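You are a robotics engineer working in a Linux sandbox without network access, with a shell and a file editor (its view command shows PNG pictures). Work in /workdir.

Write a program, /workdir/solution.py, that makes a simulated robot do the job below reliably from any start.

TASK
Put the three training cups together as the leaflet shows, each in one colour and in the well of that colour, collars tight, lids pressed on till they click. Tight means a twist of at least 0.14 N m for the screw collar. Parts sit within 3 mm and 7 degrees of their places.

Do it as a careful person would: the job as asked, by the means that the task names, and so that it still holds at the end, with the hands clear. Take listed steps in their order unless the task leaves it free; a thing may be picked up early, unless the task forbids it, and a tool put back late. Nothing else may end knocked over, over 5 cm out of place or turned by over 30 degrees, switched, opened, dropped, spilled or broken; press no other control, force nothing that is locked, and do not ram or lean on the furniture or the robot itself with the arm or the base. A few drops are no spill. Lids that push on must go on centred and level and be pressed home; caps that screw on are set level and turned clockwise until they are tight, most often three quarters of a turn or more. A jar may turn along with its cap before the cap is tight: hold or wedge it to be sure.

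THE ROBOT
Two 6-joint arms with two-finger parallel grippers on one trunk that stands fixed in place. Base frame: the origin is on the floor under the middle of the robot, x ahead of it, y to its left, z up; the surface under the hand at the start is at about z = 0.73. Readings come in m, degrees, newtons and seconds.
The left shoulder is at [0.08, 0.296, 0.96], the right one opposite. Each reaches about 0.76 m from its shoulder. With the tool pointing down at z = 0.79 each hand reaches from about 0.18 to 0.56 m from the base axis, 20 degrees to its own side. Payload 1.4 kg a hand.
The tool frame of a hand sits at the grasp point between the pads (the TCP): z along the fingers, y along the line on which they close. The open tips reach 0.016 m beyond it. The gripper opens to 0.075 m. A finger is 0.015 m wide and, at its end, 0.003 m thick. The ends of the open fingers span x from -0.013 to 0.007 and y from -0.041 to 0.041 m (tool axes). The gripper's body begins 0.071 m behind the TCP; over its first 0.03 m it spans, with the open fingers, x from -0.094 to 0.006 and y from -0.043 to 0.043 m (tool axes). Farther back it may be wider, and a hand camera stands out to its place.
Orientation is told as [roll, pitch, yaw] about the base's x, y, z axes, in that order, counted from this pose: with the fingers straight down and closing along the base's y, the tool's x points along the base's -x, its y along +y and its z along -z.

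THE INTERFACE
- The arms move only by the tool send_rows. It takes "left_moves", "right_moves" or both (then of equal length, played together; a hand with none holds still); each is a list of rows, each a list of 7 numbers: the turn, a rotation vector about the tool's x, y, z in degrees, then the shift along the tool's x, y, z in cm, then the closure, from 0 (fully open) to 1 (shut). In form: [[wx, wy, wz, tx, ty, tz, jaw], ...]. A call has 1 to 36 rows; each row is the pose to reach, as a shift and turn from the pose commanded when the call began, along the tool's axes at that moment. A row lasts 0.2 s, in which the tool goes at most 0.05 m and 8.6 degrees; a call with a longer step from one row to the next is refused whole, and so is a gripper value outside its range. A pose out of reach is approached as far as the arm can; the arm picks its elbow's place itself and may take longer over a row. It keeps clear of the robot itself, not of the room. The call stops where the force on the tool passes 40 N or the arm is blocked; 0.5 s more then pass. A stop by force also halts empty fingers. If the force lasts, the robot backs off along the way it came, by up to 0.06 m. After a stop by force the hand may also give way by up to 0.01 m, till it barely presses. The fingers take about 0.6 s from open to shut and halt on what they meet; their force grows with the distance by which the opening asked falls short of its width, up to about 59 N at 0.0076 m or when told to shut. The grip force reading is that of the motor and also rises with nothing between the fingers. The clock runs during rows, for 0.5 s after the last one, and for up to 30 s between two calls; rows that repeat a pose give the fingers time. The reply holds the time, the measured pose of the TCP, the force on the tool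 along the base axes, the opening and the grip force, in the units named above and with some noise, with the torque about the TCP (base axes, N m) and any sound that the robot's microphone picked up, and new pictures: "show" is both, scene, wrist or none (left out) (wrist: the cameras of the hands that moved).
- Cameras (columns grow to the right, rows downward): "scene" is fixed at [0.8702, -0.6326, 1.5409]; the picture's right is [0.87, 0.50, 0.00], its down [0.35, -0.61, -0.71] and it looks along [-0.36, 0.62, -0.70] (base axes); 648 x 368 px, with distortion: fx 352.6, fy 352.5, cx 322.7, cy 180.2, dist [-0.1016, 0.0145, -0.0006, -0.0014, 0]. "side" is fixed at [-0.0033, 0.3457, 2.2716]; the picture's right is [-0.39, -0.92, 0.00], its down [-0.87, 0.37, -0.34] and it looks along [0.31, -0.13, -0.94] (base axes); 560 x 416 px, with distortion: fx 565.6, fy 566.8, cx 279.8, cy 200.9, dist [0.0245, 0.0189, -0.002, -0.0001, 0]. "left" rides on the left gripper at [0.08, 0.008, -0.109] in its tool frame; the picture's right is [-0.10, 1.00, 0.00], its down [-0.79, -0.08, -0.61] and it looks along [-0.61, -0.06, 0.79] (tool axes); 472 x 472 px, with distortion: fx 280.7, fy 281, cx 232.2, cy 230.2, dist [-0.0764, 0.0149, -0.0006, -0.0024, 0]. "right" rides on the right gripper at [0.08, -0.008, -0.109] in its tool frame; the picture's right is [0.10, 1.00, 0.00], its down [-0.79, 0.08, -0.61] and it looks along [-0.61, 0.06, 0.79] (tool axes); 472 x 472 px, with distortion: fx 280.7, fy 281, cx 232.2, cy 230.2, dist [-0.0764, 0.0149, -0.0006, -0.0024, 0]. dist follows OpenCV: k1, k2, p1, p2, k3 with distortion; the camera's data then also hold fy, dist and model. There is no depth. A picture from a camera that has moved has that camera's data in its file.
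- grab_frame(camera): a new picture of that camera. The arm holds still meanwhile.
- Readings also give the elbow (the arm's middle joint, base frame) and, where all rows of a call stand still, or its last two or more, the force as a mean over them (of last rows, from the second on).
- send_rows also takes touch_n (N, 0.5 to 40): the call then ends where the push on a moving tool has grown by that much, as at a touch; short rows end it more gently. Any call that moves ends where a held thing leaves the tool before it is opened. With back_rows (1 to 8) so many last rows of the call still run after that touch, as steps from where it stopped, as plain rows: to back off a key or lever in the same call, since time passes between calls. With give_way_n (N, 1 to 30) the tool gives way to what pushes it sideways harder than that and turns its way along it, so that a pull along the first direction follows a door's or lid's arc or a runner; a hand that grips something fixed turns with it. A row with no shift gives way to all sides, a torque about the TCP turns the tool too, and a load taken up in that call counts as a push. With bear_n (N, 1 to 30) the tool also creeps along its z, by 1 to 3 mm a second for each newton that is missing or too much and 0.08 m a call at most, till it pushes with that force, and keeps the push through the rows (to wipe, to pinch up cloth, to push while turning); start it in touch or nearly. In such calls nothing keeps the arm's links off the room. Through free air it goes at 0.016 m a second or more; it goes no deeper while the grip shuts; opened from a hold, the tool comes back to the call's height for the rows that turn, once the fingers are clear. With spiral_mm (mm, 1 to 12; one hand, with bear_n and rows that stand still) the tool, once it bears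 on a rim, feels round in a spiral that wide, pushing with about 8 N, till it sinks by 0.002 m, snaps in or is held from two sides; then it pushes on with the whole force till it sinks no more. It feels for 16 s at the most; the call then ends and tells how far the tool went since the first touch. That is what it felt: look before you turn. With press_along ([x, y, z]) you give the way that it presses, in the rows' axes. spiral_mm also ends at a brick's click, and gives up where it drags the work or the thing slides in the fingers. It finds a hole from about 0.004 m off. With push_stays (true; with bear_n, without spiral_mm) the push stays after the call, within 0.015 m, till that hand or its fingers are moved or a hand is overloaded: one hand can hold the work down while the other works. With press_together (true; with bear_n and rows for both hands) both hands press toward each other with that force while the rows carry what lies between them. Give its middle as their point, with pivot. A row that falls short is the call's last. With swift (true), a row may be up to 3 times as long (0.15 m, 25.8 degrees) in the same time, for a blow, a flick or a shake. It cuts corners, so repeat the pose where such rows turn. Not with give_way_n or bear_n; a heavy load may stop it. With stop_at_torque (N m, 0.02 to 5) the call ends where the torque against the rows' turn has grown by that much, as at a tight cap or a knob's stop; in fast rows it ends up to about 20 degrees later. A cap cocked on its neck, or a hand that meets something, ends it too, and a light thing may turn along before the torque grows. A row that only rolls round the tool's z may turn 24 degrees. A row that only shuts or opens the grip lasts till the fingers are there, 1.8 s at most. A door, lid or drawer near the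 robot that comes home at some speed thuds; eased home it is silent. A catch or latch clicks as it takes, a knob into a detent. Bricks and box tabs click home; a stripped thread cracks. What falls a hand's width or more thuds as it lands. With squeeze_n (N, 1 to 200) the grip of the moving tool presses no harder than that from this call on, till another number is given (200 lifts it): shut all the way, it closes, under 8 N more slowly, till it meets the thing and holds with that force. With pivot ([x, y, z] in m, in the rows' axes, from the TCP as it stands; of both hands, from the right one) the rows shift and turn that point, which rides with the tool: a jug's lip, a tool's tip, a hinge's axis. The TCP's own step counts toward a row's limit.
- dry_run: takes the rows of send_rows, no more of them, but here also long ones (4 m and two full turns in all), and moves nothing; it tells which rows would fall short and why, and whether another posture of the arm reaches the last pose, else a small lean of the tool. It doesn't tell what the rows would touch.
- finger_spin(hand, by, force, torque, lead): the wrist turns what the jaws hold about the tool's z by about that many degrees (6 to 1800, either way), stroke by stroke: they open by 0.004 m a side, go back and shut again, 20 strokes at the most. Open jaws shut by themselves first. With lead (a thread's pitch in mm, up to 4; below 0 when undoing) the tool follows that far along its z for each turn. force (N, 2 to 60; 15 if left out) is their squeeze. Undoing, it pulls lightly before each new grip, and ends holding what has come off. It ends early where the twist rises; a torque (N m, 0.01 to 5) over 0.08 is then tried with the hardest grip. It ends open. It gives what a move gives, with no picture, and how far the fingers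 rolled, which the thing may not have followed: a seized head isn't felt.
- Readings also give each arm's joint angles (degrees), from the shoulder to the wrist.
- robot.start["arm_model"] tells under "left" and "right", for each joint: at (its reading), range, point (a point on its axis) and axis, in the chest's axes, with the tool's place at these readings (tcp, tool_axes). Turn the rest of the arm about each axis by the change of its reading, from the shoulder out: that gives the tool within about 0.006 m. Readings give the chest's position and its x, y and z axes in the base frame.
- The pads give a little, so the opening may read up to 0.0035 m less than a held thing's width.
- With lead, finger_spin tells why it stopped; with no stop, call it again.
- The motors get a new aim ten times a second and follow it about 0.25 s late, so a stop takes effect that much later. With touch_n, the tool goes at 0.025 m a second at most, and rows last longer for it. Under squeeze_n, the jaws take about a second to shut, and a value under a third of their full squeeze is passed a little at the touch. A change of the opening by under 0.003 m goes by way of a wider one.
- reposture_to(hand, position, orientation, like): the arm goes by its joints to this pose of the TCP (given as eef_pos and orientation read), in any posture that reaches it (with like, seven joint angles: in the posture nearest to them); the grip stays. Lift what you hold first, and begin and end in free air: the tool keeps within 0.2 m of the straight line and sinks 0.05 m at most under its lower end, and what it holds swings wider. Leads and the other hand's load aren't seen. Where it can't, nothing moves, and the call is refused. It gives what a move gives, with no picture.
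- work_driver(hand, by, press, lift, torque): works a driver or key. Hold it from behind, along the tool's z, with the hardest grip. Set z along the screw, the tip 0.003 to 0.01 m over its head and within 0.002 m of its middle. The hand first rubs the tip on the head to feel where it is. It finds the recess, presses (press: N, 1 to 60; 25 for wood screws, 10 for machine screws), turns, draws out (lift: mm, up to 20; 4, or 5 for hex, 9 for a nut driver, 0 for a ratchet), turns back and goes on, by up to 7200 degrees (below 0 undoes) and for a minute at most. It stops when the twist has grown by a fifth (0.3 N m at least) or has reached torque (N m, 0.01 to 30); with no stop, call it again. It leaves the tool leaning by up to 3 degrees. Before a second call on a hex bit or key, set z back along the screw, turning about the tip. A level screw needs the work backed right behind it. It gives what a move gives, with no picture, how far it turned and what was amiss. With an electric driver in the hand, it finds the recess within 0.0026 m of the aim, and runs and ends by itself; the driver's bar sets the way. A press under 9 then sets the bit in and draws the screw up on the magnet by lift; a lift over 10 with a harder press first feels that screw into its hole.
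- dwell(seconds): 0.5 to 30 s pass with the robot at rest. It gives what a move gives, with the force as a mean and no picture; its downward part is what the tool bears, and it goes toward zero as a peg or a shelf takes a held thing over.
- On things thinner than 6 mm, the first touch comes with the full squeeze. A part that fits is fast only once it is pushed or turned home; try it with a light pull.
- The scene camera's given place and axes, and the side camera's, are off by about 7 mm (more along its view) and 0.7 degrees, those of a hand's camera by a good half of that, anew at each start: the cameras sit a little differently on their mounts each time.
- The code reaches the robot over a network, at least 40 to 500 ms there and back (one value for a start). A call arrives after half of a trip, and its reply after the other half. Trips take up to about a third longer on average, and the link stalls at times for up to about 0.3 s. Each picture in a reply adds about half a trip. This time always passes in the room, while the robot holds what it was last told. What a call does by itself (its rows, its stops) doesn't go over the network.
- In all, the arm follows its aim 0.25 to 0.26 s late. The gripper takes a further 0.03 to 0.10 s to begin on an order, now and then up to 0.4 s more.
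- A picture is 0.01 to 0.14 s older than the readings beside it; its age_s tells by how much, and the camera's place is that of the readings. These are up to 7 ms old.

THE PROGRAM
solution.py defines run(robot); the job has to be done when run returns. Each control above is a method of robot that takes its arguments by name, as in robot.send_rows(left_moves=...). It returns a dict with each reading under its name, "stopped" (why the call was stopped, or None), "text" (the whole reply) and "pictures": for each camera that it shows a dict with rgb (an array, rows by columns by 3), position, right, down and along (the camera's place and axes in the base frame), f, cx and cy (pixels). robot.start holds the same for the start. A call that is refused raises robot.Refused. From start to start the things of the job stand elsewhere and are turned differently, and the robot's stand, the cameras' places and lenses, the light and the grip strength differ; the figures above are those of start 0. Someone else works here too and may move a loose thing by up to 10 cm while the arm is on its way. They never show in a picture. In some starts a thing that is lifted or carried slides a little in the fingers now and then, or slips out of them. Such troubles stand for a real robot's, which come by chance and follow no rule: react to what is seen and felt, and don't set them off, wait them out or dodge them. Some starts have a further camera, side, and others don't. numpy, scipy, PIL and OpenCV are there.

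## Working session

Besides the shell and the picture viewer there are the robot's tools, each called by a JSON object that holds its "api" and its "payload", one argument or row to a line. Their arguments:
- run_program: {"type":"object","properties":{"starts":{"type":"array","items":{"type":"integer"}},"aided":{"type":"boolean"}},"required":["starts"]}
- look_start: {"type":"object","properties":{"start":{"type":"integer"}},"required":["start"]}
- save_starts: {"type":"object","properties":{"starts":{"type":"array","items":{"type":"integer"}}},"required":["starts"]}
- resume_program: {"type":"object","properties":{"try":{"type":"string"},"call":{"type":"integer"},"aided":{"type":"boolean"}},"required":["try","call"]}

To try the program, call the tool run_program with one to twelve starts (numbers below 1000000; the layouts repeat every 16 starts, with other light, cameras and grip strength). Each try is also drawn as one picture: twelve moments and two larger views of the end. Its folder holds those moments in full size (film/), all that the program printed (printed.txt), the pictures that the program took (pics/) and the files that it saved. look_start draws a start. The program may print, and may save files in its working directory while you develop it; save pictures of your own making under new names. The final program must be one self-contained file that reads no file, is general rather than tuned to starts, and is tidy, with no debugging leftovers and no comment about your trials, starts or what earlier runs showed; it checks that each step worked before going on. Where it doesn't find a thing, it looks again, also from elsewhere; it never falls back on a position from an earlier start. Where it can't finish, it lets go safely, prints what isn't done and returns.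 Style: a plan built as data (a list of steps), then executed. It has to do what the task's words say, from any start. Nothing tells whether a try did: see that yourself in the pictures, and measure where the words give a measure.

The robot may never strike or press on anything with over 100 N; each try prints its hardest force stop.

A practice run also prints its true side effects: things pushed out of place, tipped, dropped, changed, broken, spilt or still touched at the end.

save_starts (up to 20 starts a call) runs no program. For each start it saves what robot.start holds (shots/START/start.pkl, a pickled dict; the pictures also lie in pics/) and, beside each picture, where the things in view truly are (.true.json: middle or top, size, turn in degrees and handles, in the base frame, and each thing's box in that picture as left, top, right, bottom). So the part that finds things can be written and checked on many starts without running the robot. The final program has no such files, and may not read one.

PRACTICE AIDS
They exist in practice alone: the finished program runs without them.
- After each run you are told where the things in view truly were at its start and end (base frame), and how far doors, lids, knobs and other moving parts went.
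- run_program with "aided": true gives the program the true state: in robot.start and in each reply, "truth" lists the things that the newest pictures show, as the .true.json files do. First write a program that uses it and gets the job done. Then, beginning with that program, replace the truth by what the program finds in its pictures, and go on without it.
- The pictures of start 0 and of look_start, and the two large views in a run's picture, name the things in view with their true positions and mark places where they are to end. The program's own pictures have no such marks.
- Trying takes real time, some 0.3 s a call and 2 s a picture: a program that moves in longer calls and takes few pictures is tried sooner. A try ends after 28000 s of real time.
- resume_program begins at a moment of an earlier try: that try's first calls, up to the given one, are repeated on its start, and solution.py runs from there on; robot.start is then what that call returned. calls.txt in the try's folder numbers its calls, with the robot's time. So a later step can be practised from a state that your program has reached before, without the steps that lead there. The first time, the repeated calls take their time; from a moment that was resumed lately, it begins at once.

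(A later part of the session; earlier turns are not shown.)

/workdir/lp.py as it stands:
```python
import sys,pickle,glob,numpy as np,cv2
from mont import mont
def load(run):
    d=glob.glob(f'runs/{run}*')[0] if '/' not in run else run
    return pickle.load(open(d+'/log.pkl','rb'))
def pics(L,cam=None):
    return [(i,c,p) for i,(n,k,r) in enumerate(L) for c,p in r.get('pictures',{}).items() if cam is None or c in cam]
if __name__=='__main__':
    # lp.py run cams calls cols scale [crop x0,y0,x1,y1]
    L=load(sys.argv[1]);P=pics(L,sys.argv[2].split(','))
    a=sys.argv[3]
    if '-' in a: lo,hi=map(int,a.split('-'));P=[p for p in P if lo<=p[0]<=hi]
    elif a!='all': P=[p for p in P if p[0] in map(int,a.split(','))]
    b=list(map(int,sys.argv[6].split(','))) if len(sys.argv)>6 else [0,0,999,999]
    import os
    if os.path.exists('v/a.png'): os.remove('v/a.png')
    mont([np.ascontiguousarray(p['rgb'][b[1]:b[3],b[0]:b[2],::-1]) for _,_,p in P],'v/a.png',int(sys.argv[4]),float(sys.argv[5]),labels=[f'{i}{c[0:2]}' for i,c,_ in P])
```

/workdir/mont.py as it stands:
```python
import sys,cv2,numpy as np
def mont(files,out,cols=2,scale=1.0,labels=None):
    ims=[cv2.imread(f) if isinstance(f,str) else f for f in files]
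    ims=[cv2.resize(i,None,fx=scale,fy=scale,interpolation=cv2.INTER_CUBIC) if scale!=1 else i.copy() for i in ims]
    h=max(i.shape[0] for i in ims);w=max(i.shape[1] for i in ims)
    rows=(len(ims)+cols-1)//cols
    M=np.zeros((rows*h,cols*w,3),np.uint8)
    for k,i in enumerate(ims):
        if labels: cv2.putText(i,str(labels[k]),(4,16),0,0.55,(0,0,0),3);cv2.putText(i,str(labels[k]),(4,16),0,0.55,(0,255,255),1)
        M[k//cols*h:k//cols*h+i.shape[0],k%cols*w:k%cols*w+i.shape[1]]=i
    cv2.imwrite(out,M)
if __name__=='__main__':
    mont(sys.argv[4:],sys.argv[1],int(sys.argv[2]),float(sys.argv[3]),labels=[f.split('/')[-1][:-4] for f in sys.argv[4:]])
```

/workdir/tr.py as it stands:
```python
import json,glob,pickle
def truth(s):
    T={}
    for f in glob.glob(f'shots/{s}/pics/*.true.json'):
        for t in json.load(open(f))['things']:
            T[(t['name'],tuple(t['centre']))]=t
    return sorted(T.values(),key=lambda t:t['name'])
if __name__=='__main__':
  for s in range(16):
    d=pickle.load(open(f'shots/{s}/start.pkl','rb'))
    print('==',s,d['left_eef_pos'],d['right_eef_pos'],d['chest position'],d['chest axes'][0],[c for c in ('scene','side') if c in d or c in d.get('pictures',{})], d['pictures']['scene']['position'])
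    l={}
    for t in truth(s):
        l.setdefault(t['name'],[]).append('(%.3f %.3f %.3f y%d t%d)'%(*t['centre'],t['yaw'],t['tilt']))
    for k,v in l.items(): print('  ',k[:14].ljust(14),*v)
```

```bash
cd /workdir; python3 tr.py; cat t7.py; cat t6.py
```

```text
== 0 [0.3197, 0.232, 1.013] [0.2985, -0.4017, 0.9621] [0.0, 0.0, 0.9599] [1.0, -0.0004, 0.0] ['scene', 'side'] [ 0.8702 -0.6326  1.5409]
   cup holder     (0.455 0.040 0.754 y-90 t0)
   cup lid        (0.595 -0.383 0.758 y44 t0) (0.558 -0.097 0.758 y89 t0) (0.515 -0.182 0.758 y-132 t0)
   drinking spout (0.367 -0.252 0.749 y122 t0) (0.346 -0.110 0.749 y-109 t0) (0.379 -0.382 0.754 y-5 t25)
   handle ring    (0.656 -0.068 0.764 y-144 t7) (0.578 0.271 0.770 y-17 t0) (0.342 0.166 0.759 y-153 t0)
   screw collar   (0.688 -0.251 0.750 y-44 t18) (0.685 -0.344 0.751 y-126 t20) (0.484 -0.358 0.753 y65 t0)
   training cup   (0.405 0.454 0.790 y-77 t0) (0.343 0.296 0.779 y71 t0) (0.532 0.405 0.790 y134 t0)
== 1 [0.3143, 0.1033, 0.9651] [0.2945, -0.1569, 1.0294] [-0.0, -0.0001, 0.9599] [1.0, -0.0004, 0.0] ['scene', 'side'] [ 0.8407 -0.7781  1.476 ]
   cup holder     (0.455 -0.010 0.754 y-90 t0)
   cup lid        (0.630 -0.226 0.758 y-67 t0) (0.425 -0.461 0.753 y-90 t15) (0.350 -0.297 0.747 y108 t0)
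   drinking spout (0.343 -0.125 0.749 y169 t0) (0.656 -0.147 0.760 y121 t0) (0.480 -0.203 0.760 y-140 t0)
   handle ring    (0.590 0.176 0.770 y-114 t0) (0.600 0.080 0.771 y-90 t0) (0.651 -0.036 0.770 y-19 t0)
   screw collar   (0.515 -0.430 0.753 y9 t0) (0.612 -0.470 0.742 y-19 t0) (0.432 -0.310 0.753 y-117 t0)
   training cup   (0.493 0.282 0.790 y-143 t0) (0.318 0.346 0.756 y-90 t90) (0.593 0.275 0.790 y-137 t0)
== 2 [0.3356, 0.2077, 0.9662] [0.2951, -0.4097, 0.9636] [-0.0002, 0.0001, 0.9601] [1.0, 0.0, 0.0] ['scene', 'side'] [ 0.7417 -0.6332  1.6653]
   cup holder     (0.455 0.040 0.754 y-90 t0)
   cup lid        (0.696 -0.359 0.753 y-53 t15) (0.350 -0.271 0.747 y-20 t0) (0.552 -0.263 0.758 y93 t0)
   drinking spout (0.474 -0.263 0.760 y121 t0) (0.464 -0.423 0.749 y-101 t0) (0.664 -0.276 0.760 y-131 t0)
   handle ring    (0.683 -0.169 0.764 y74 t7) (0.591 0.216 0.770 y104 t0) (0.600 0.040 0.771 y-90 t0)
   screw collar   (0.357 -0.082 0.742 y150 t0) (0.382 -0.380 0.749 y-135 t15) (0.556 -0.424 0.742 y96 t0)
   training cup   (0.541 0.331 0.790 y-64 t0) (0.360 0.141 0.779 y-175 t0) (0.446 0.459 0.790 y115 t0)
== 3 [0.3304, 0.2145, 0.9649] [0.2742, -0.4464, 0.9647] [-0.0, 0.0, 0.96] [1.0, -0.0004, 0.0] ['scene', 'side'] [ 0.4504 -0.7487  1.6674]
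   cup holder     (0.455 -0.010 0.754 y-90 t0)
   cup lid        (0.637 -0.400 0.758 y-147 t0) (0.523 -0.476 0.747 y43 t0) (0.631 -0.305 0.758 y-142 t0)
   drinking spout (0.371 -0.313 0.749 y56 t0) (0.375 -0.105 0.751 y-171 t8) (0.344 -0.227 0.749 y-63 t0)
   handle ring    (0.600 -0.100 0.771 y-90 t0) (0.612 0.164 0.770 y-105 t0) (0.600 -0.010 0.771 y-90 t0)
   screw collar   (0.520 -0.206 0.753 y57 t0) (0.551 -0.382 0.753 y91 t0) (0.695 -0.195 0.749 y-173 t15)
   training cup   (0.319 0.412 0.756 y-86 t90) (0.336 0.209 0.756 y97 t90) (0.580 0.329 0.790 y133 t0)
== 4 [0.2801, 0.1813, 1.0011] [0.2774, -0.4462, 0.9644] [0.0, 0.0002, 0.9597] [1.0, -0.0004, 0.0] ['scene', 'side'] [ 0.8047 -0.3898  1.8279]
   cup holder     (0.455 0.040 0.754 y-90 t0)
   cup lid        (0.365 -0.213 0.747 y38 t0) (0.474 -0.339 0.758 y-55 t0) (0.653 -0.141 0.758 y41 t0)
   drinking spout (0.588 -0.404 0.755 y-9 t30) (0.591 -0.289 0.760 y77 t0) (0.660 -0.364 0.760 y160 t0)
   handle ring    (0.600 -0.050 0.771 y-90 t0) (0.590 0.193 0.770 y-70 t0) (0.677 0.068 0.748 y-108 t70)
   screw collar   (0.503 -0.425 0.742 y33 t0) (0.530 -0.184 0.753 y-88 t0) (0.348 -0.034 0.742 y150 t0)
   training cup   (0.598 0.347 0.790 y-174 t0) (0.509 0.408 0.790 y-79 t0) (0.340 0.232 0.779 y58 t0)
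== 5 [0.3073, 0.1284, 1.0031] [0.2596, -0.4701, 0.9943] [0.0002, -0.0001, 0.9602] [1.0, -0.0004, 0.0] ['scene', 'side'] [ 0.6573 -0.7975  1.627 ]
   cup holder     (0.455 -0.060 0.754 y-90 t0)
   cup lid        (0.416 -0.506 0.754 y6 t17) (0.684 -0.264 0.756 y-123 t24) (0.608 -0.521 0.747 y177 t0)
   drinking spout (0.352 -0.027 0.749 y-104 t0) (0.343 -0.429 0.749 y-4 t0) (0.616 -0.341 0.760 y-52 t0)
   handle ring    (0.484 -0.343 0.770 y121 t0) (0.600 0.030 0.771 y-90 t0) (0.600 -0.060 0.771 y-90 t0)
   screw collar   (0.352 -0.325 0.742 y-99 t0) (0.335 -0.156 0.742 y-170 t0) (0.520 -0.524 0.742 y66 t0)
   training cup   (0.329 0.191 0.756 y91 t90) (0.594 0.114 0.790 y150 t0) (0.519 0.265 0.790 y-90 t0)
== 6 [0.3057, 0.1315, 0.966] [0.2492, -0.4767, 0.9643] [0.0001, 0.0002, 0.96] [1.0, -0.0004, 0.0] ['scene', 'side'] [0.7791 0.5544 1.8077]
   cup holder     (0.455 -0.060 0.754 y-90 t0)
   cup lid        (0.661 -0.261 0.758 y115 t0) (0.605 -0.344 0.758 y-88 t0) (0.509 -0.515 0.747 y150 t0)
   drinking spout (0.362 -0.028 0.749 y1 t0) (0.695 -0.151 0.751 y-147 t8) (0.594 -0.509 0.754 y-76 t23)
   handle ring    (0.363 -0.242 0.759 y6 t0) (0.653 0.091 0.764 y-39 t7) (0.600 -0.060 0.771 y-90 t0)
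   screw collar   (0.356 -0.431 0.742 y110 t0) (0.687 -0.393 0.750 y134 t18) (0.546 -0.248 0.753 y-177 t0)
   training cup   (0.347 0.139 0.779 y-91 t0) (0.549 0.290 0.790 y-3 t0) (0.526 0.196 0.790 y-127 t0)
== 7 [0.329, 0.221, 0.9659] [0.2961, -0.4107, 0.962] [0.0002, -0.0001, 0.96] [1.0, -0.0004, 0.0] ['scene', 'side'] [ 0.5331 -0.6011  1.7579]
   cup holder     (0.455 0.040 0.754 y-90 t0)
   cup lid        (0.607 -0.235 0.758 y-11 t0) (0.696 -0.191 0.753 y96 t15) (0.696 -0.293 0.753 y161 t15)
   drinking spout (0.346 -0.299 0.749 y-167 t0) (0.358 -0.224 0.749 y-168 t0) (0.527 -0.153 0.760 y-154 t0)
   handle ring    (0.639 -0.108 0.764 y-90 t7) (0.436 0.287 0.752 y64 t59) (0.649 0.071 0.770 y-168 t0)
   screw collar   (0.355 -0.075 0.742 y-104 t0) (0.502 -0.232 0.753 y-74 t0) (0.456 -0.425 0.742 y141 t0)
   training cup   (0.604 0.308 0.790 y-16 t0) (0.545 0.226 0.790 y86 t0) (0.495 0.465 0.790 y74 t0)
== 8 [0.3501, 0.1821, 0.9663] [0.2857, -0.4263, 0.964] [0.0, -0.0, 0.9601] [1.0, -0.0004, 0.0] ['scene', 'side'] [0.7861 0.6483 1.8102]
   cup holder     (0.455 0.040 0.754 y-90 t0)
   cup lid        (0.588 -0.409 0.754 y84 t16) (0.489 -0.155 0.758 y169 t0) (0.576 -0.192 0.758 y-65 t0)
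   drinking spout (0.361 0.040 0.749 y-98 t0) (0.573 -0.330 0.760 y49 t0) (0.377 -0.325 0.754 y-100 t24)
   handle ring    (0.600 -0.050 0.771 y-90 t0) (0.656 0.230 0.770 y3 t0) (0.600 0.040 0.771 y-90 t0)
   screw collar   (0.427 -0.412 0.748 y106 t14) (0.699 -0.271 0.748 y93 t13) (0.669 -0.155 0.753 y126 t0)
   training cup   (0.328 0.413 0.756 y-99 t90) (0.509 0.240 0.790 y-102 t0) (0.556 0.365 0.790 y-136 t0)
== 9 [0.3114, 0.2416, 0.9947] [0.3016, -0.3929, 0.9621] [0.0002, 0.0001, 0.9599] [1.0, -0.0004, 0.0] ['scene', 'side'] [ 0.8042 -0.5969  2.0976]
   cup holder     (0.455 0.140 0.754 y-90 t0)
   cup lid        (0.535 -0.159 0.758 y99 t0) (0.653 -0.106 0.758 y114 t0) (0.348 -0.169 0.747 y-170 t0)
   drinking spout (0.434 -0.151 0.760 y-69 t0) (0.365 -0.034 0.749 y71 t0) (0.644 -0.246 0.760 y-149 t0)
   handle ring    (0.658 0.042 0.764 y139 t7) (0.645 0.298 0.752 y152 t59) (0.341 0.230 0.759 y171 t0)
   screw collar   (0.521 -0.316 0.748 y145 t13) (0.400 -0.266 0.753 y-116 t0) (0.515 -0.075 0.753 y180 t0)
   training cup   (0.539 0.527 0.790 y-161 t0) (0.366 0.412 0.779 y32 t0) (0.537 0.340 0.790 y-70 t0)
== 10 [0.2798, 0.1837, 1.0279] [0.2845, -0.4268, 0.9615] [0.0, -0.0001, 0.9601] [1.0, -0.0004, 0.0] ['scene', 'side'] [ 0.1316 -0.5284  1.7514]
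   cup holder     (0.505 0.140 0.754 y-90 t0)
   cup lid        (0.528 -0.316 0.747 y68 t0) (0.410 -0.211 0.747 y-58 t0) (0.668 -0.224 0.758 y-81 t0)
   drinking spout (0.409 -0.004 0.749 y-19 t0) (0.605 -0.103 0.760 y-162 t0) (0.400 -0.098 0.749 y-77 t0)
   handle ring    (0.656 -0.020 0.756 y80 t65) (0.610 0.453 0.770 y123 t0) (0.592 0.155 0.756 y-162 t65)
   screw collar   (0.561 -0.216 0.753 y126 t0) (0.610 -0.311 0.749 y-148 t15) (0.507 -0.067 0.753 y143 t0)
   training cup   (0.681 0.273 0.790 y173 t0) (0.387 0.182 0.779 y-55 t0) (0.403 0.322 0.779 y67 t0)
== 11 [0.3172, 0.2363, 0.9653] [0.2925, -0.413, 0.9645] [0.0, 0.0, 0.96] [1.0, -0.0004, 0.0] ['scene', 'side'] [ 0.5918 -1.0548  1.6761]
   cup holder     (0.455 0.090 0.754 y-90 t0)
   cup lid        (0.685 -0.241 0.756 y-92 t23) (0.376 -0.190 0.754 y-127 t16) (0.519 -0.185 0.758 y-29 t0)
   drinking spout (0.519 -0.360 0.751 y170 t8) (0.620 -0.367 0.749 y62 t0) (0.350 -0.300 0.749 y63 t0)
   handle ring    (0.600 0.000 0.771 y-90 t0) (0.600 0.180 0.771 y-90 t0) (0.600 0.090 0.771 y-90 t0)
   screw collar   (0.499 -0.273 0.753 y-79 t0) (0.687 -0.128 0.750 y72 t18) (0.353 -0.094 0.742 y128 t0)
   training cup   (0.570 0.272 0.790 y5 t0) (0.531 0.470 0.790 y-127 t0) (0.487 0.308 0.790 y-33 t0)
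== 12 [0.313, 0.2422, 0.9654] [0.2939, -0.4169, 0.9643] [0.0001, 0.0, 0.9601] [1.0, -0.0004, 0.0] ['scene', 'side'] [ 0.7933 -0.7337  1.5195]
   cup holder     (0.455 0.040 0.754 y-90 t0)
   cup lid        (0.548 -0.261 0.758 y86 t0) (0.372 0.051 0.753 y93 t15) (0.420 -0.426 0.747 y-16 t0)
   drinking spout (0.693 -0.010 0.754 y151 t23) (0.692 -0.335 0.754 y132 t25) (0.338 -0.161 0.749 y-60 t0)
   handle ring    (0.645 -0.138 0.770 y-18 t0) (0.600 0.300 0.770 y-84 t0) (0.676 0.140 0.764 y-17 t7)
   screw collar   (0.553 -0.425 0.742 y109 t0) (0.532 -0.174 0.753 y167 t0) (0.429 -0.204 0.753 y24 t0)
   training cup   (0.580 0.212 0.790 y69 t0) (0.337 0.345 0.779 y-93 t0) (0.509 0.411 0.790 y179 t0)
== 13 [0.3454, 0.3068, 0.9659] [0.2966, -0.4084, 0.9621] [0.0001, -0.0, 0.9599] [1.0, 0.0, 0.0] ['scene', 'side'] [ 0.8757 -0.4858  1.7103]
   cup holder     (0.455 0.040 0.754 y-90 t0)
   cup lid        (0.608 -0.411 0.753 y32 t15) (0.698 -0.132 0.753 y-107 t14) (0.492 -0.347 0.758 y-174 t0)
   drinking spout (0.560 -0.329 0.760 y-151 t0) (0.445 -0.207 0.760 y176 t0) (0.340 -0.158 0.749 y-8 t0)
   handle ring    (0.599 -0.143 0.770 y-14 t0) (0.604 0.288 0.770 y-100 t0) (0.574 0.068 0.756 y-71 t65)
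   screw collar   (0.515 -0.253 0.753 y180 t0) (0.362 -0.335 0.742 y82 t0) (0.681 -0.308 0.752 y-82 t24)
   training cup   (0.475 0.284 0.790 y135 t0) (0.351 0.389 0.779 y-2 t0) (0.498 0.436 0.790 y-29 t0)
== 14 [0.3129, 0.2424, 1.0141] [0.303, -0.3865, 0.9627] [0.0001, 0.0001, 0.9601] [1.0, -0.0004, 0.0] ['scene', 'side'] [ 0.5896 -0.6585  1.6269]
   cup holder     (0.505 0.090 0.754 y-90 t0)
   cup lid        (0.434 -0.363 0.747 y53 t0) (0.403 0.040 0.747 y82 t0) (0.614 -0.351 0.755 y-85 t22)
   drinking spout (0.509 -0.325 0.760 y-2 t0) (0.452 -0.196 0.760 y-99 t0) (0.724 -0.304 0.760 y138 t0)
   handle ring    (0.701 -0.019 0.764 y-39 t10) (0.642 0.391 0.770 y98 t0) (0.723 0.222 0.764 y18 t7)
   screw collar   (0.732 -0.124 0.751 y-158 t22) (0.415 -0.270 0.742 y122 t0) (0.633 -0.140 0.753 y-120 t0)
   training cup   (0.492 0.347 0.790 y-69 t0) (0.406 0.264 0.779 y-27 t0) (0.376 0.425 0.756 y93 t90)
== 15 [0.3103, 0.2464, 0.9647] [0.2956, -0.4053, 0.9626] [-0.0, 0.0, 0.9601] [1.0, -0.0004, 0.0] ['scene', 'side'] [ 0.8985 -0.6615  1.5375]
   cup holder     (0.505 0.090 0.754 y-90 t0)
   cup lid        (0.455 -0.359 0.753 y-26 t15) (0.546 -0.379 0.747 y118 t0) (0.709 -0.193 0.758 y-35 t0)
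   drinking spout (0.399 -0.089 0.749 y96 t0) (0.513 -0.174 0.760 y-6 t0) (0.453 -0.154 0.760 y4 t0)
   handle ring    (0.645 -0.075 0.770 y72 t0) (0.618 0.371 0.770 y-154 t0) (0.650 0.090 0.771 y-90 t0)
   screw collar   (0.393 0.031 0.742 y125 t0) (0.585 -0.239 0.753 y150 t0) (0.734 -0.287 0.751 y-142 t21)
   training cup   (0.407 0.455 0.779 y17 t0) (0.404 0.127 0.779 y146 t0) (0.509 0.408 0.790 y-125 t0)
from t2 import *
from scipy.optimize import least_squares
F0=np.array([[6,22,-50],[6,6,-8],[7,3,16],[7,0,16],[-2,0,16],[-40,0,-25.]])
NS=[14,10,2,3,18]
def fpts(F,w):
    X=[];Tn=[];G=[]
    for g in (1,-1):
        P=F*MM*[1,g,1]+[0,g*w/2,0]
        for a,b,n in zip(P,P[1:],NS):
            X+=[a+(b-a)*(k+.5)/n for k in range(n)];Tn+=[b-a]*n;G+=[g]*n
    return np.array(X),unit(np.array(Tn)),np.array(G)
def fedges(v,Mc,F,w,k):
    X,Tn,G=fpts(F,w);U=v.px(app(Mc,X));t=unit(v.px(app(Mc,X+1e-4*Tn))-U);n=np.c_[-t[:,1],t[:,0]]*G[:,None]
    s=np.arange(-k-1,k+1.01,.5);P=U[:,None]+s[:,None]*n[:,None];Y=v.rgb.mean(2)
    c=(sample(Y,P)+sample(Y,P+t[:,None])+sample(Y,P-t[:,None]))/3
    g=c[:,2:]-c[:,:-2];gl=g/(c[:,1:-1]+10);j=(gl[:,1:-1]*(g[:,1:-1]>=g[:,2:])*(g[:,1:-1]>=g[:,:-2])*np.exp(-.5*(s[2:-2]/k)**2)).argmax(1);r=np.arange(len(X))
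    a,b,cg=g[r,j],g[r,j+1],g[r,j+2];off=s[2:-2][j]+.5*np.clip(.5*(a-cg)/np.minimum(a-2*b+cg,-1e-6),-.5,.5)
    E=U+off[:,None]*n;e=v.rays(E);tt=unit(v.rays(E+t)-e)
    return dict(X=X,e=e[:,:2],n=np.c_[-tt[:,1],tt[:,0]]*v.f,w=np.maximum(b,0)**2/(b*b+36),U=U,sil=G>0)
if __name__=='__main__':
  cams={}
  for s in range(16):
    d=pickle.load(open(f'shots/{s}/start.pkl','rb'))
    for h in SG:
        v=View(d['pictures'][h]);cams[s,h]=[(v,d[h+'_gripper_width'],inv(v.nom)@readpose(d,h))]
  for s in (0,3,10,13):
    L=load(f'004_start{s}')
    for h,ii in (('left',(2,3,5)),('right',(29,30,32))):
        for i in ii: d=L[i][2];v=View(d['pictures'][h]);cams[s,h].append((v,d[h+'_gripper_width'],inv(v.nom)@readpose(d,h)))
  F=F0.copy();off={c:np.zeros(6) for c in cams};free=np.ones((6,3),bool);free[3:,1]=False;free[2:5,2]=False;free[0,2]=free[5,2]=False;free[0,0]=False
  P0=np.diag([1/.003**2]*3+[1/.004**2]*3)
  for k in (20,16,12,8,6,4,3,3,3,3,3,3,3,3):
    n=free.sum();Hs=np.eye(n)/3**2;bs=(F-F0)[free]/3**2;keep={};Q=[]
    for c,vs in cams.items():
      obs=[fedges(v,twist(off[c])@Mc,F,w,k) for v,w,Mc in vs]
      for it in range(3):
        H=np.zeros((6+n,6+n));b=np.zeros(6+n);H[:6,:6]=P0;b[:6]=P0@off[c]
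        for o,(v,w,Mc) in zip(obs,vs):
            M=twist(off[c])@Mc;r,J=resid(o,M);Jp=[]
            for m in range(n):
                F2=F.copy();F2[free]+=np.eye(n)[m]*.01;Jp.append((resid(o,M,fpts(F2,w)[0])[0]-r)/.01)
            J=np.c_[J,np.array(Jp).T];W=o['w']/(1+(r/(k/4))**2)**2;H+=J.T@(J*W[:,None]);b+=J.T@(W*r)
        d=-np.linalg.solve(H[:6,:6],b[:6]);off[c]+=d
      Q.append(W.mean());K=H[6:,:6]@np.linalg.inv(H[:6,:6]);Hs+=H[6:,6:]-K@H[:6,6:];bs+=b[6:]-K@b[:6];keep[c]=K
    if k<10:
        d=-np.linalg.solve(Hs,bs);F[free]+=d
        for c in cams: off[c]-=keep[c].T@d
    print(k,np.round(np.mean(Q),2),np.round(np.min(Q),2))
  print(np.round(F,1).tolist());A=np.array(list(off.values()));print(A.mean(0)*1000,A.std(0)*1000)
  pickle.dump((F,off),open('fing.pkl','wb'))
  ims=[]
  for c in list(cams)[:8]:
    v,w,Mc=cams[c][0];print(c,np.round(off[c]*1000,1));ims.append(draw(v,[fedges(v,twist(off[c])@Mc,F,w,3)],2)[340:700,60:900])
  mont(ims[:4],'v/a.png',2,1)
from t2 import *
from scipy.optimize import least_squares
exec(open('t5.py').read().split("for runs in")[0].split("ALL=pickle.load(open('cams.pkl','rb'))")[1])
def model(h,q,X,N,x,mode):
    A,P=links(h,q);dq=np.zeros(6)
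    if mode>=1: dq=x[6:12].copy()
    if mode in(3,5):
        com=X[:3,3]-X[:3,2]*.13
        tq=lambda j,p:np.cross(p-P[j],[0,0,-1])@A[j]
        dq[1]+=x[12]*(tq(1,P[2])*.6+tq(1,P[3])*.5+tq(1,com)*.5)/1.6;dq[2]+=x[13]*(tq(2,P[3])*.5+tq(2,com)*.5);dq[3]+=x[14]*tq(3,com);dq[4]+=x[15]*tq(4,com)
    E=np.eye(4)
    for j in range(6):
        R=rv(A[j]*dq[j]);E=E@T(R,P[j]-R@P[j])
    if mode>=2: E=T(np.eye(3),P[0])@twist(x[16:22]*np.r_[1,1,1,[mode>=4]*3])@T(np.eye(3),-P[0])@E
    return E@X@twist(x[:6])@inv(X)@N
for f in sorted(glob.glob('dt_*.pkl')):
    Dt=pickle.load(open(f,'rb'));h=f.split('_')[-1][:-4]
    for mode in (2,3,4,5):
        sig=np.r_[[.004]*3,[.01]*3,[.03]*6,[.2]*4,[.03]*3,[.03]*3]
        Ws=[np.linalg.cholesky(np.linalg.inv(np.linalg.inv(H)+np.diag([.0003**2]*3+[.001**2]*3))).T for _,_,N,M,H,q,X in Dt]
        def errs(x):
            o=[]
            for _,_,N,M,H,q,X in Dt:
                Dl=inv(model(h,q,X,N,x,mode))@M;o.append(np.r_[Dl[:3,3],vr(Dl[:3,:3])])
            return np.array(o)
        r=least_squares(lambda x:np.r_[np.concatenate([W@e for W,e in zip(Ws,errs(x))]),x/sig],np.zeros(22),loss='soft_l1',x_scale=sig)
        e=errs(r.x);pt=e[:,:3]+np.cross(e[:,3:],[0,0,.2]);x=r.x
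        print(f[7:-4],mode,'cost %.0f'%r.cost,'pt',np.round(1.48*np.median(abs(pt),0)*1000,2),'ang',np.round(1.48*np.median(abs(e[:,3:]),0)/D,2),*((np.round(x[:3]*1000,1),np.round(x[3:6]/D,1),np.round(x[6:12]/D,1),np.round(x[12:16]/D,1),np.round(x[16:19]*1000,1),np.round(x[19:22]/D,1)) ))
    pickle.dump(x,open(f'arm_{f[7:-4]}.pkl','wb'))
```

```bash
cd /workdir; python3 lp.py 018_start20 left,right all 5 0.7; python3 -c "
from lp import *
L=load('018_start20');print([(i,c) for i,c,p in pics(L)])
r=L[3][2];print(r.keys());print(r['text']);print({k:v for k,v in list(r['pictures'].values())[0].items() if k!='rgb'});print(r['truth'][:2])
print(L[0][2]['arm_model']['left'])
"
```

```text
[(0, 'scene'), (0, 'right'), (0, 'left'), (0, 'side'), (3, 'left'), (4, 'left'), (5, 'left'), (6, 'left'), (7, 'left'), (8, 'left'), (10, 'right'), (11, 'right'), (12, 'right'), (13, 'right'), (14, 'right'), (15, 'right'), (18, 'left'), (21, 'left'), (24, 'left'), (27, 'left'), (30, 'left'), (33, 'left')]
dict_keys(['stopped', 'text', 'time_s', 'left_eef_pos', 'left_orientation', 'left_contact_force', 'left_wrist_torque', 'left_gripper_width', 'left_grip_force', 'left_joint angles', 'left_elbow', 'right_eef_pos', 'right_orientation', 'right_contact_force', 'right_wrist_torque', 'right_gripper_width', 'right_grip_force', 'right_joint angles', 'right_elbow', "left joints allow a turn about the tool's z of", 'chest position', 'chest axes', 'truth', 'pictures'])
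time_s: 8.0
left_eef_pos: [0.385, 0.2555, 0.9696]
left_orientation: [-0.1, -10.0, -7.4]
left_contact_force: [-0.7, 0.4, -1.1]
left_wrist_torque: [0.01, 0.0, 0.01]
left_gripper_width: 0.0749
left_grip_force: 0.1
left_joint angles: [7.7, 12.6, 0.0, 92.0, 65.5, 89.9, 0.3]
left_elbow: [0.1367, 0.2906, 1.2182]
right_eef_pos: [0.355, -0.44, 0.9701]
right_orientation: [-0.1, -9.6, -24.7]
right_contact_force: [-1.4, 0.1, -2.0]
right_wrist_torque: [0.02, 0.02, 0.0]
right_gripper_width: 0.0749
right_grip_force: 0.2
right_joint angles: [-25.3, 12.6, 0.0, 91.9, 65.9, 90.0, -0.6]
right_elbow: [0.1298, -0.3329, 1.2207]
left joints allow a turn about the tool's z of: [120.0, -120.0]
chest position: [-0.0, -0.0001, 0.9602]
chest axes: [[1.0, 0.0, 0.0], [0.0, 1.0, 0.0], [0.0, 0.0, 1.0]]
{'position': array([0.2893, 0.276 , 1.0644]), 'right': array([0.2222, 0.9749, 0.0148]), 'down': array([ 0.6541, -0.1603,  0.7393]), 'along': array([ 0.7231, -0.1546, -0.6733]), 'f': 280.7, 'cx': 232.2, 'cy': 230.2, 'fy': 281.0, 'dist': array([-0.0764,  0.0149, -0.0006, -0.0024,  0.    ]), 'model': 'radial', 'age_s': 0.079}
[{'name': 'training cup', 'centre': [0.598, 0.347, 0.79], 'size': [0.052, 0.052, 0.098], 'yaw': -174.0, 'tilt': 0, 'foot_top_z': [0.741, 0.839]}, {'name': 'handle ring', 'centre': [0.6, -0.05, 0.771], 'size': [0.057, 0.112, 0.059], 'yaw': -90.0, 'tilt': 0, 'foot_top_z': [0.742, 0.801]}]
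{'at': [-37.71, 4.27, 0.0, 103.77, 71.67, 90.62, -37.58], 'range': [[-148.0, 173.0], [-88.0, 118.0], [0.0, 0.0], [2.0, 175.0], [-88.0, 88.0], [2.0, 178.0], [-118.0, 118.0]], 'point': [[0.06, 0.3, -0.0409], [0.0758, 0.3122, 0.0], [0.0758, 0.3122, 0.0], [0.0914, 0.3242, 0.2633], [0.2904, 0.4781, 0.2444], [0.3219, 0.5025, 0.1706], [0.2906, 0.4788, 0.1351]], 'axis': [[0.0, 0.0, -1.0], [-0.6117, 0.7911, 0.0], [0.0, 0.0, 0.0], [-0.6117, 0.7911, 0.0], [-0.6117, 0.7911, 0.0], [0.7911, 0.6117, 0.0051], [0.0026, -0.0116, 0.9999]], 'slides': [False, False, False, False, False, False, False], 'tcp': [0.2462, 0.4802, 0.0043], 'tool_axes': [[-1.0, -0.0024, 0.0026], [-0.0023, 0.9999, 0.0116], [-0.0026, 0.0116, -0.9999]]}
```

View /workdir/v/a.png

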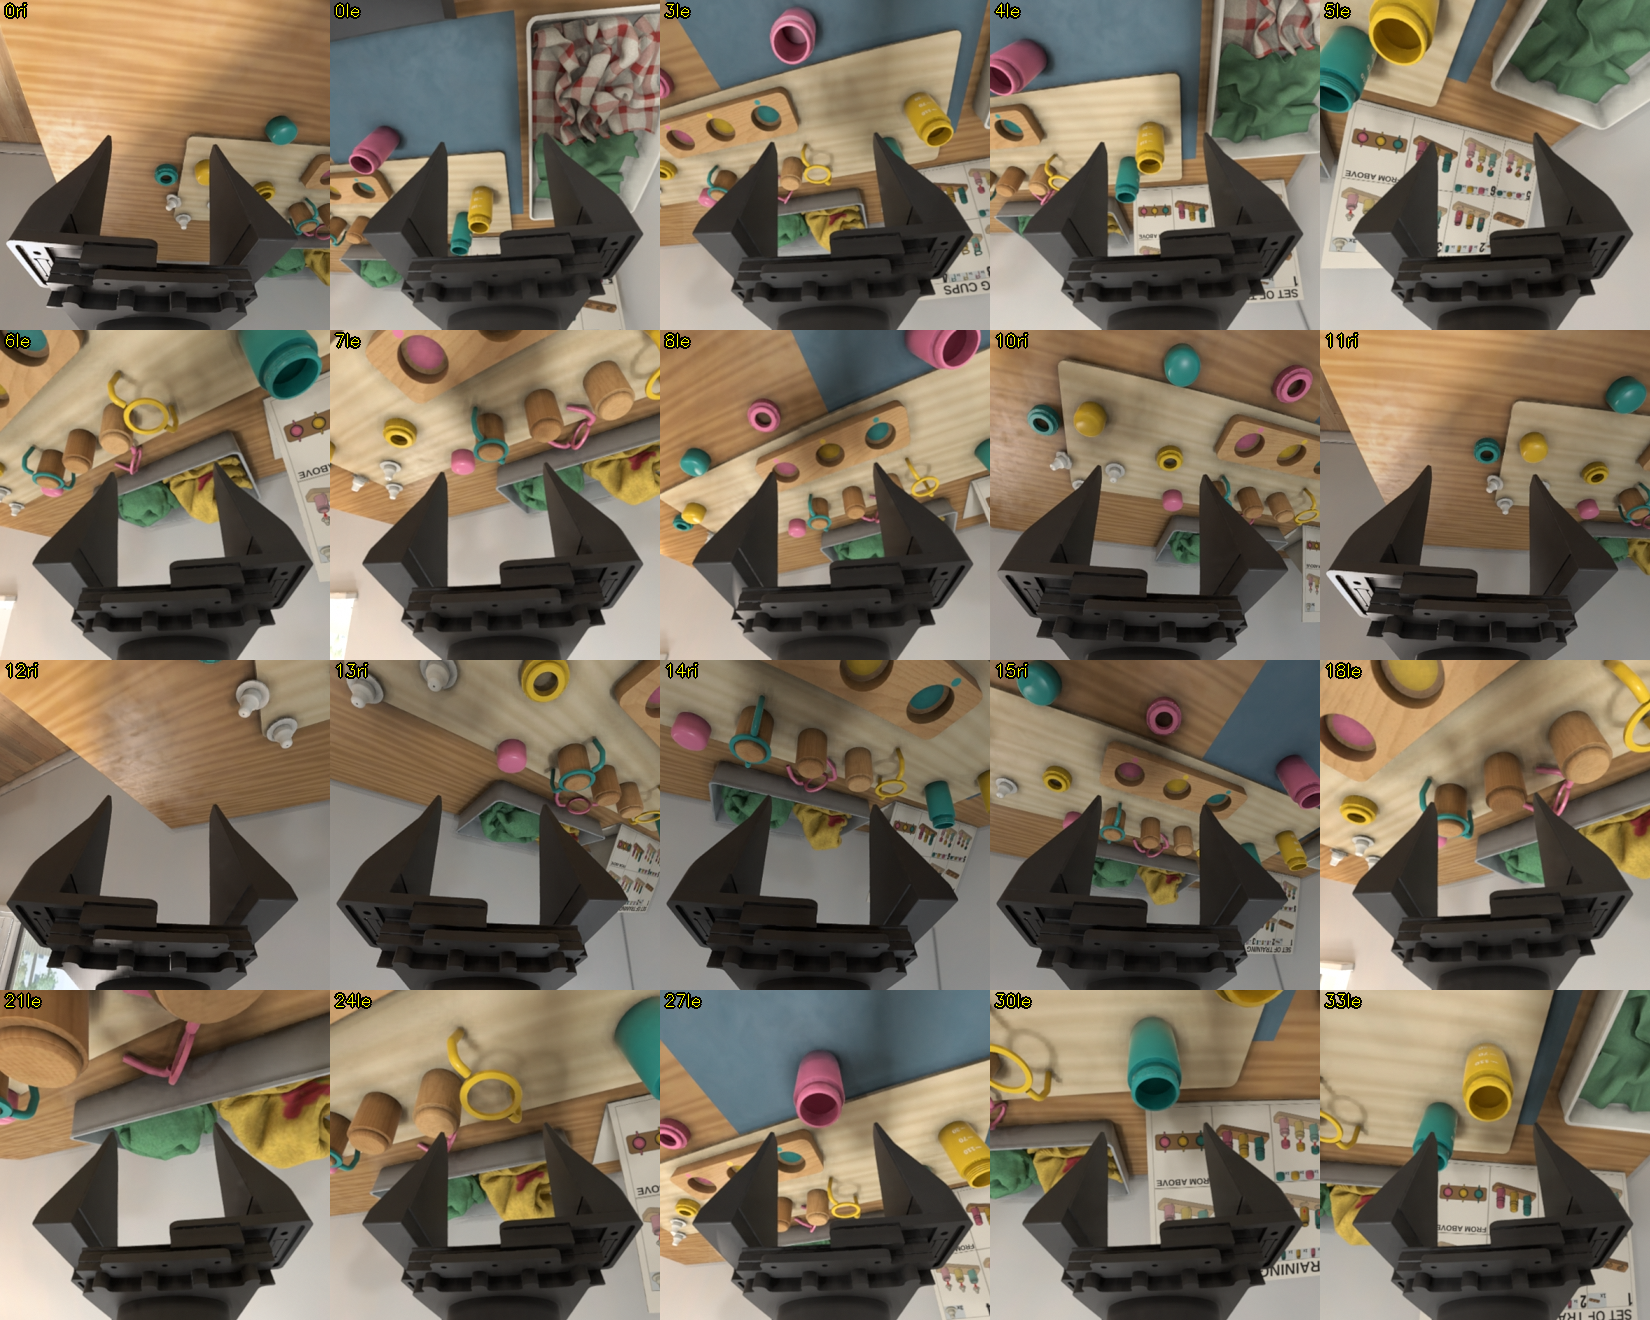

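View /workdir/start0/pics/000_scene.png

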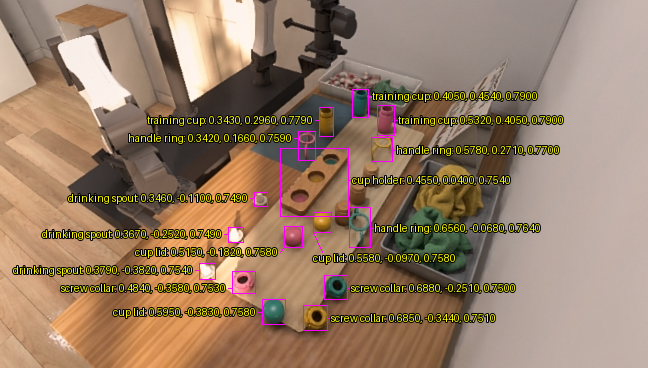

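```bash
cd /workdir; df -h . | tail -1; du -sh runs; ls runs/018_start20 runs/018_start20/pics | head -30; python3 -c "
import pickle,numpy as np
G=pickle.load(open('G.pkl','rb'))
for k,v in G.items(): print(k,{a:round(float(b),1) for a,b in v.items()})
from lp import *
import glob
for d in sorted(glob.glob('runs/018*'))[:10]:
    L=load(d);seen={}
    for n,k,r in L:
        for t in r.get('truth',[]):
            if t['name'] not in ('training cup','handle ring','drinking spout','screw collar','cup lid'): seen[t['name']]=t
    h=np.array(seen['cup holder']['centre'])
    print(d[-2:],[(k,np.round(np.array(t.get('centre',t.get('top',[0,0,0])))-h*[1,1,0],3).tolist(),t.get('size'),t.get('yaw')) for k,t in seen.items() if k!='cup holder' and 'towel' not in k and 'napkin' not in k])
"; for f in arm_start*.pkl; do python3 -c "
import pickle,numpy as np
x=pickle.load(open('$f','rb'));D=np.pi/180
print(np.round(x[:3]*1000,1),np.round(x[3:6]/D,1),np.round(x[6:12]/D,1),np.round(x[12:16]/D,1),np.round(x[16:19]*1000,1),np.round(x[19:22]/D,1))"; done
```

```text
/dev/vda        252G  2.2G   79G   3% /
771M	runs
runs/018_start20:
calls.txt
film
film.png
log.pkl
pics
printed.txt
solution.py

runs/018_start20/pics:
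000_left.json
000_left.png
000_right.json
000_right.png
000_scene.json
000_scene.png
000_side.json
000_side.png
004_left.json
004_left.png
005_left.json
005_left.png
006_left.json
006_left.png
008_left.json
008_left.png
009_left.json
009_left.png
011_left.json
011_left.png
cup {'rb': 25.7, 'zs': 80.3, 'rn': 20.9, 'h': 98.0, 'ri': 18.2, 'cb': 2.0, 'zs2': 80.0}
ring {'ro': 27.9, 'ri': 22.2, 't': 4.2, 'y0': 30.0, 'z0': 0.3, 'y1': 45.5, 'z1': -1.4, 'y2': 50.4, 'z2': -17.9, 'y3': 50.3, 'z3': -25.2, 'y4': 43.2, 'z4': -53.1, 'tube': 4.0}
collar {'r': 26.1, 'zs': 17.2, 'r2': 20.6, 'h': 25.0, 'ri': 13.4}
lid {'r': 24.6, 'h': 35.0, 'c': 8.8, 'r0': 24.7}
spout {'r': 21.0, 'z0': 7.0, 'z1': 7.5, 'rb': 12.6, 'zb': 18.8, 'rn': 8.3, 'zn': 21.6, 'h': 38.0, 'rt': 7.4}
holder {'well': 27.0, 'depth': 19.6, 'disc': 19.9, 'dot': 4.7, 'dx': 34.3, 'top': 27.0, 'hw': 41.8, 'hl': 144.8, 'pitch': 95.0}
peg {'r': 26.0, 'zs': 55.0, 'rn': 21.0, 'h': 62.0}
17 [('linen basket', [-0.09, 0.595, 0.76], [0.235, 0.385, 0.06], -90.0), ('cup parts board', [0.08, 0.0, 0.768], [0.86, 0.28, 0.076], -90.0), ('training cup leaflet', [0.345, 0.491, 0.863], [0.42, 0.193, 0.265], -88.0)]
20 [('linen basket', [-0.09, 0.595, 0.76], [0.235, 0.385, 0.06], -90.0), ('cup parts board', [0.08, 0.0, 0.768], [0.86, 0.28, 0.076], -90.0), ('training cup leaflet', [0.352, 0.501, 0.863], [0.42, 0.193, 0.265], -91.0)]
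21 [('linen basket', [-0.09, 0.595, 0.76], [0.235, 0.385, 0.06], -90.0), ('cup parts board', [0.08, 0.0, 0.768], [0.86, 0.28, 0.076], -90.0)]
23 [('linen basket', [-0.09, 0.595, 0.76], [0.235, 0.385, 0.06], -90.0), ('cup parts board', [0.08, 0.0, 0.768], [0.86, 0.28, 0.076], -90.0), ('yellow t-shirt', [0.39, 0.137, 0.77], None, None)]
24 [('linen basket', [-0.09, 0.595, 0.76], [0.235, 0.385, 0.06], -90.0), ('cup parts board', [0.08, 0.0, 0.768], [0.86, 0.28, 0.076], -90.0), ('yellow t-shirt', [0.39, 0.137, 0.77], None, None), ('training cup leaflet', [0.349, 0.494, 0.863], [0.42, 0.193, 0.265], -91.0)]
25 [('linen basket', [-0.09, 0.595, 0.76], [0.235, 0.385, 0.06], -90.0), ('cup parts board', [0.08, 0.0, 0.768], [0.86, 0.28, 0.076], -90.0)]
26 [('cup parts board', [0.08, 0.0, 0.768], [0.86, 0.28, 0.076], -90.0), ('training cup leaflet', [0.356, 0.46, 0.863], [0.42, 0.193, 0.265], -89.0)]
28 [('linen basket', [-0.09, 0.595, 0.76], [0.235, 0.385, 0.06], -90.0), ('cup parts board', [0.08, 0.0, 0.768], [0.86, 0.28, 0.076], -90.0), ('yellow t-shirt', [0.39, 0.137, 0.77], None, None)]
29 [('linen basket', [-0.09, 0.595, 0.76], [0.235, 0.385, 0.06], -90.0), ('cup parts board', [0.08, 0.0, 0.768], [0.86, 0.28, 0.076], -90.0)]
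30 [('cup parts board', [0.08, 0.0, 0.768], [0.86, 0.28, 0.076], -90.0), ('yellow t-shirt', [0.39, 0.137, 0.77], None, None), ('training cup leaflet', [0.358, 0.461, 0.863], [0.42, 0.193, 0.265], -89.0)]
[ 2.7 -2.3 -3.9] [ 0.1  0.1 -0. ] [ 0.  -0.5  0.8  3.1 -0.3  0.3] [ 2.  -2.4 10.3  7.8] [12.4  0.8 -6.8] [-0.  -0.7 -0. ]
[ 0.4 -5.3 -8.2] [ 0.1 -0.2 -0.1] [ 0.1 -0.1  0.6  2.5  1.3 -2.4] [ 2.4 -1.8  7.9  5.9] [10.5  5.3 -9.1] [ 0.1 -1.3  0.1]
[-4.9 -3.2  2.5] [-0.1 -0.   0.1] [ 0.  -0.1  0.3 -0.8  0.2 -0.4] [1.6 0.  6.1 8.2] [-2.1  0.1 -2.7] [-0.1 -0.8 -0. ]
[ 1.4  3.5 -1.7] [ 0.3  0.2 -0. ] [ 0.1 -0.8  0.7  3.4  2.1  0.2] [ 2.9 -2.8  6.2  6.8] [ 12.3   4.9 -11.5] [-0.  -1.   0.1]
[ 1.5  1.1 -4.6] [-0.2  0.4 -0.1] [-0.1 -0.5  1.7  4.2 -0.7  0.8] [ 1.4 -9.2 11.   8.8] [ 14.7   0.7 -16.1] [ 0.3 -0.9  0.1]
[-3.   6.2 -6.1] [-0.4 -0.1 -0.2] [ 0.2  0.2 -0.4  1.2  2.2 -3.1] [1.7 0.2 4.6 1.3] [ 3.   6.2 -7. ] [-0.  -1.   0.2]
[ 1.2  1.8 -5.9] [ 0.1 -0.5 -0.1] [-0.2 -1.   0.3 -0.5 -0.6  1.3] [ 2.6 -1.7  1.7  1.3] [-2.1 -1.  -8. ] [ 0.2 -0.3  0.2]
[ 5.9  0.1 -5.6] [-0.2  0.2  0.2] [-0.  -2.   0.8  1.5  0.5  2.6] [ 3.2 -2.3  5.8  8.9] [ 6.3  1.2 -7.9] [-0.1  0.3 -0. ]
```

```bash
cd /workdir; python3 -c "
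from lp import *
for r in ('007','008','012','013','017'):
    L=load(r);print(r,[(i,c[0]) for i,c,p in pics(L,['left','right'])])
"; python3 lp.py 008 left,right all 6 0.8 60,20,410,300
```

```text
007 [(0, 'r'), (0, 'l'), (18, 'l'), (20, 'l'), (29, 'l'), (35, 'l'), (38, 'l'), (48, 'l'), (50, 'l'), (52, 'l')]
008 [(12, 'l'), (19, 'l'), (24, 'l'), (27, 'l'), (34, 'r'), (39, 'r'), (41, 'r'), (43, 'r'), (49, 'r'), (54, 'r'), (57, 'r'), (61, 'r'), (72, 'r'), (74, 'r'), (76, 'r'), (84, 'r'), (87, 'r')]
012 [(2, 'r'), (7, 'r'), (10, 'r'), (19, 'r'), (22, 'r'), (33, 'r'), (36, 'r'), (51, 'r'), (53, 'r'), (55, 'r'), (57, 'r'), (59, 'r'), (61, 'r'), (63, 'r'), (65, 'r'), (68, 'r'), (77, 'r'), (79, 'r'), (81, 'r'), (83, 'r'), (85, 'r'), (87, 'r'), (89, 'r'), (91, 'r'), (94, 'r')]
013 [(4, 'r'), (6, 'r'), (8, 'r'), (10, 'r'), (12, 'r'), (14, 'r'), (16, 'r'), (18, 'r'), (20, 'r'), (22, 'r'), (24, 'r'), (26, 'r'), (28, 'r'), (31, 'r'), (40, 'r'), (42, 'r'), (44, 'r'), (46, 'r'), (48, 'r'), (50, 'r'), (52, 'r'), (54, 'r'), (56, 'r'), (58, 'r'), (60, 'r'), (62, 'r'), (64, 'r'), (67, 'r')]
017 [(12, 'r'), (27, 'r'), (44, 'r'), (61, 'r'), (72, 'r'), (84, 'r'), (86, 'r'), (94, 'r'), (105, 'r'), (107, 'r'), (109, 'r'), (111, 'r'), (113, 'r'), (115, 'r'), (117, 'r'), (119, 'r'), (121, 'r'), (123, 'r'), (125, 'r')]
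```

View /workdir/v/a.png

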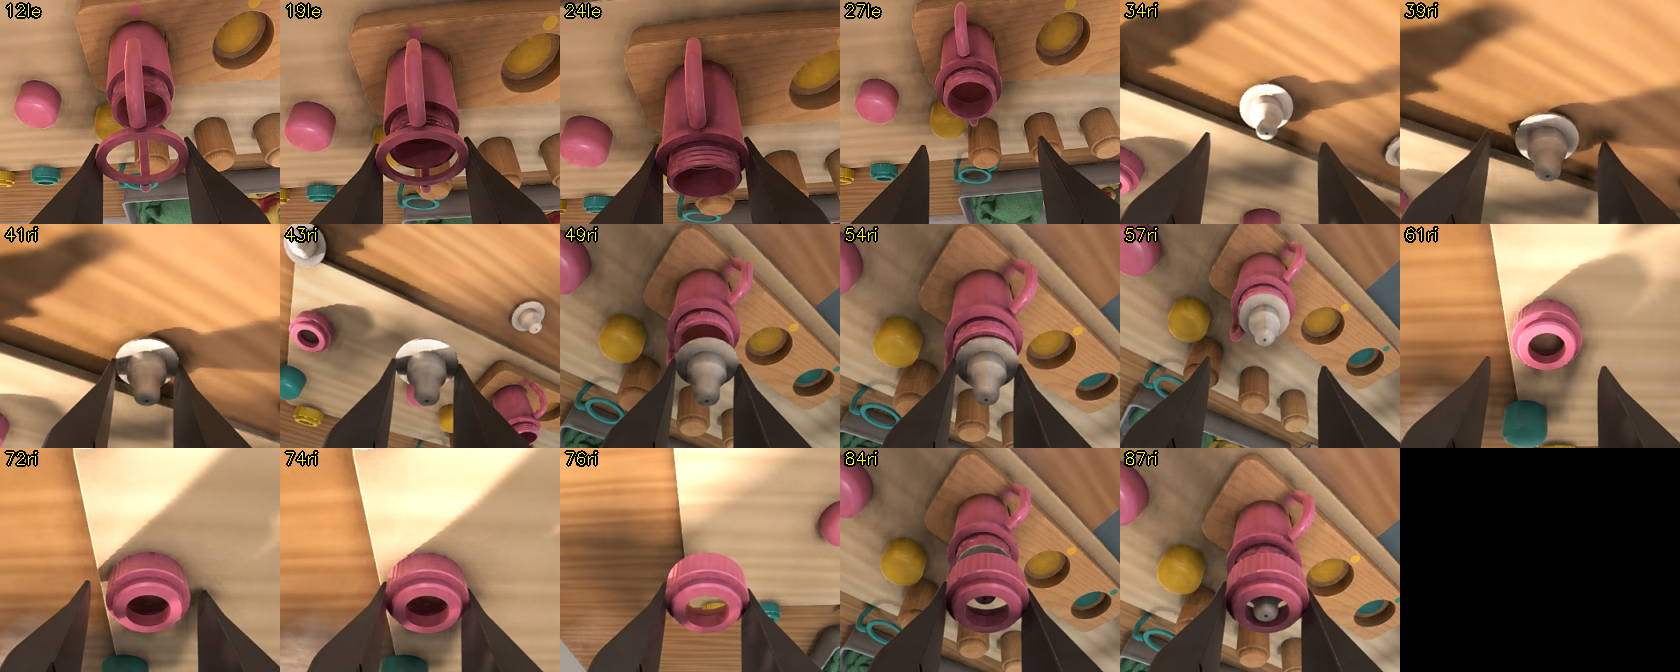

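```bash
cd /workdir; python3 -c "
from lp import *
L=load('008');M=load('017');N=load('018_start20')
g=lambda L,i,c,x,y,s=60:np.ascontiguousarray(L[i][2]['pictures'][c]['rgb'][y-s:y+s,x-s:x+s,::-1])
ims=[g(L,39,'right',243,200),g(L,49,'right',243,200),g(L,57,'right',238,140),g(L,76,'right',243,202),g(N,12,'right',390,75),g(N,13,'right',100,60),g(N,18,'left',60,210),g(N,13,'right',310,60)]
mont(ims,'v/a.png',4,3.5)
"
```

```text
(no output)
```

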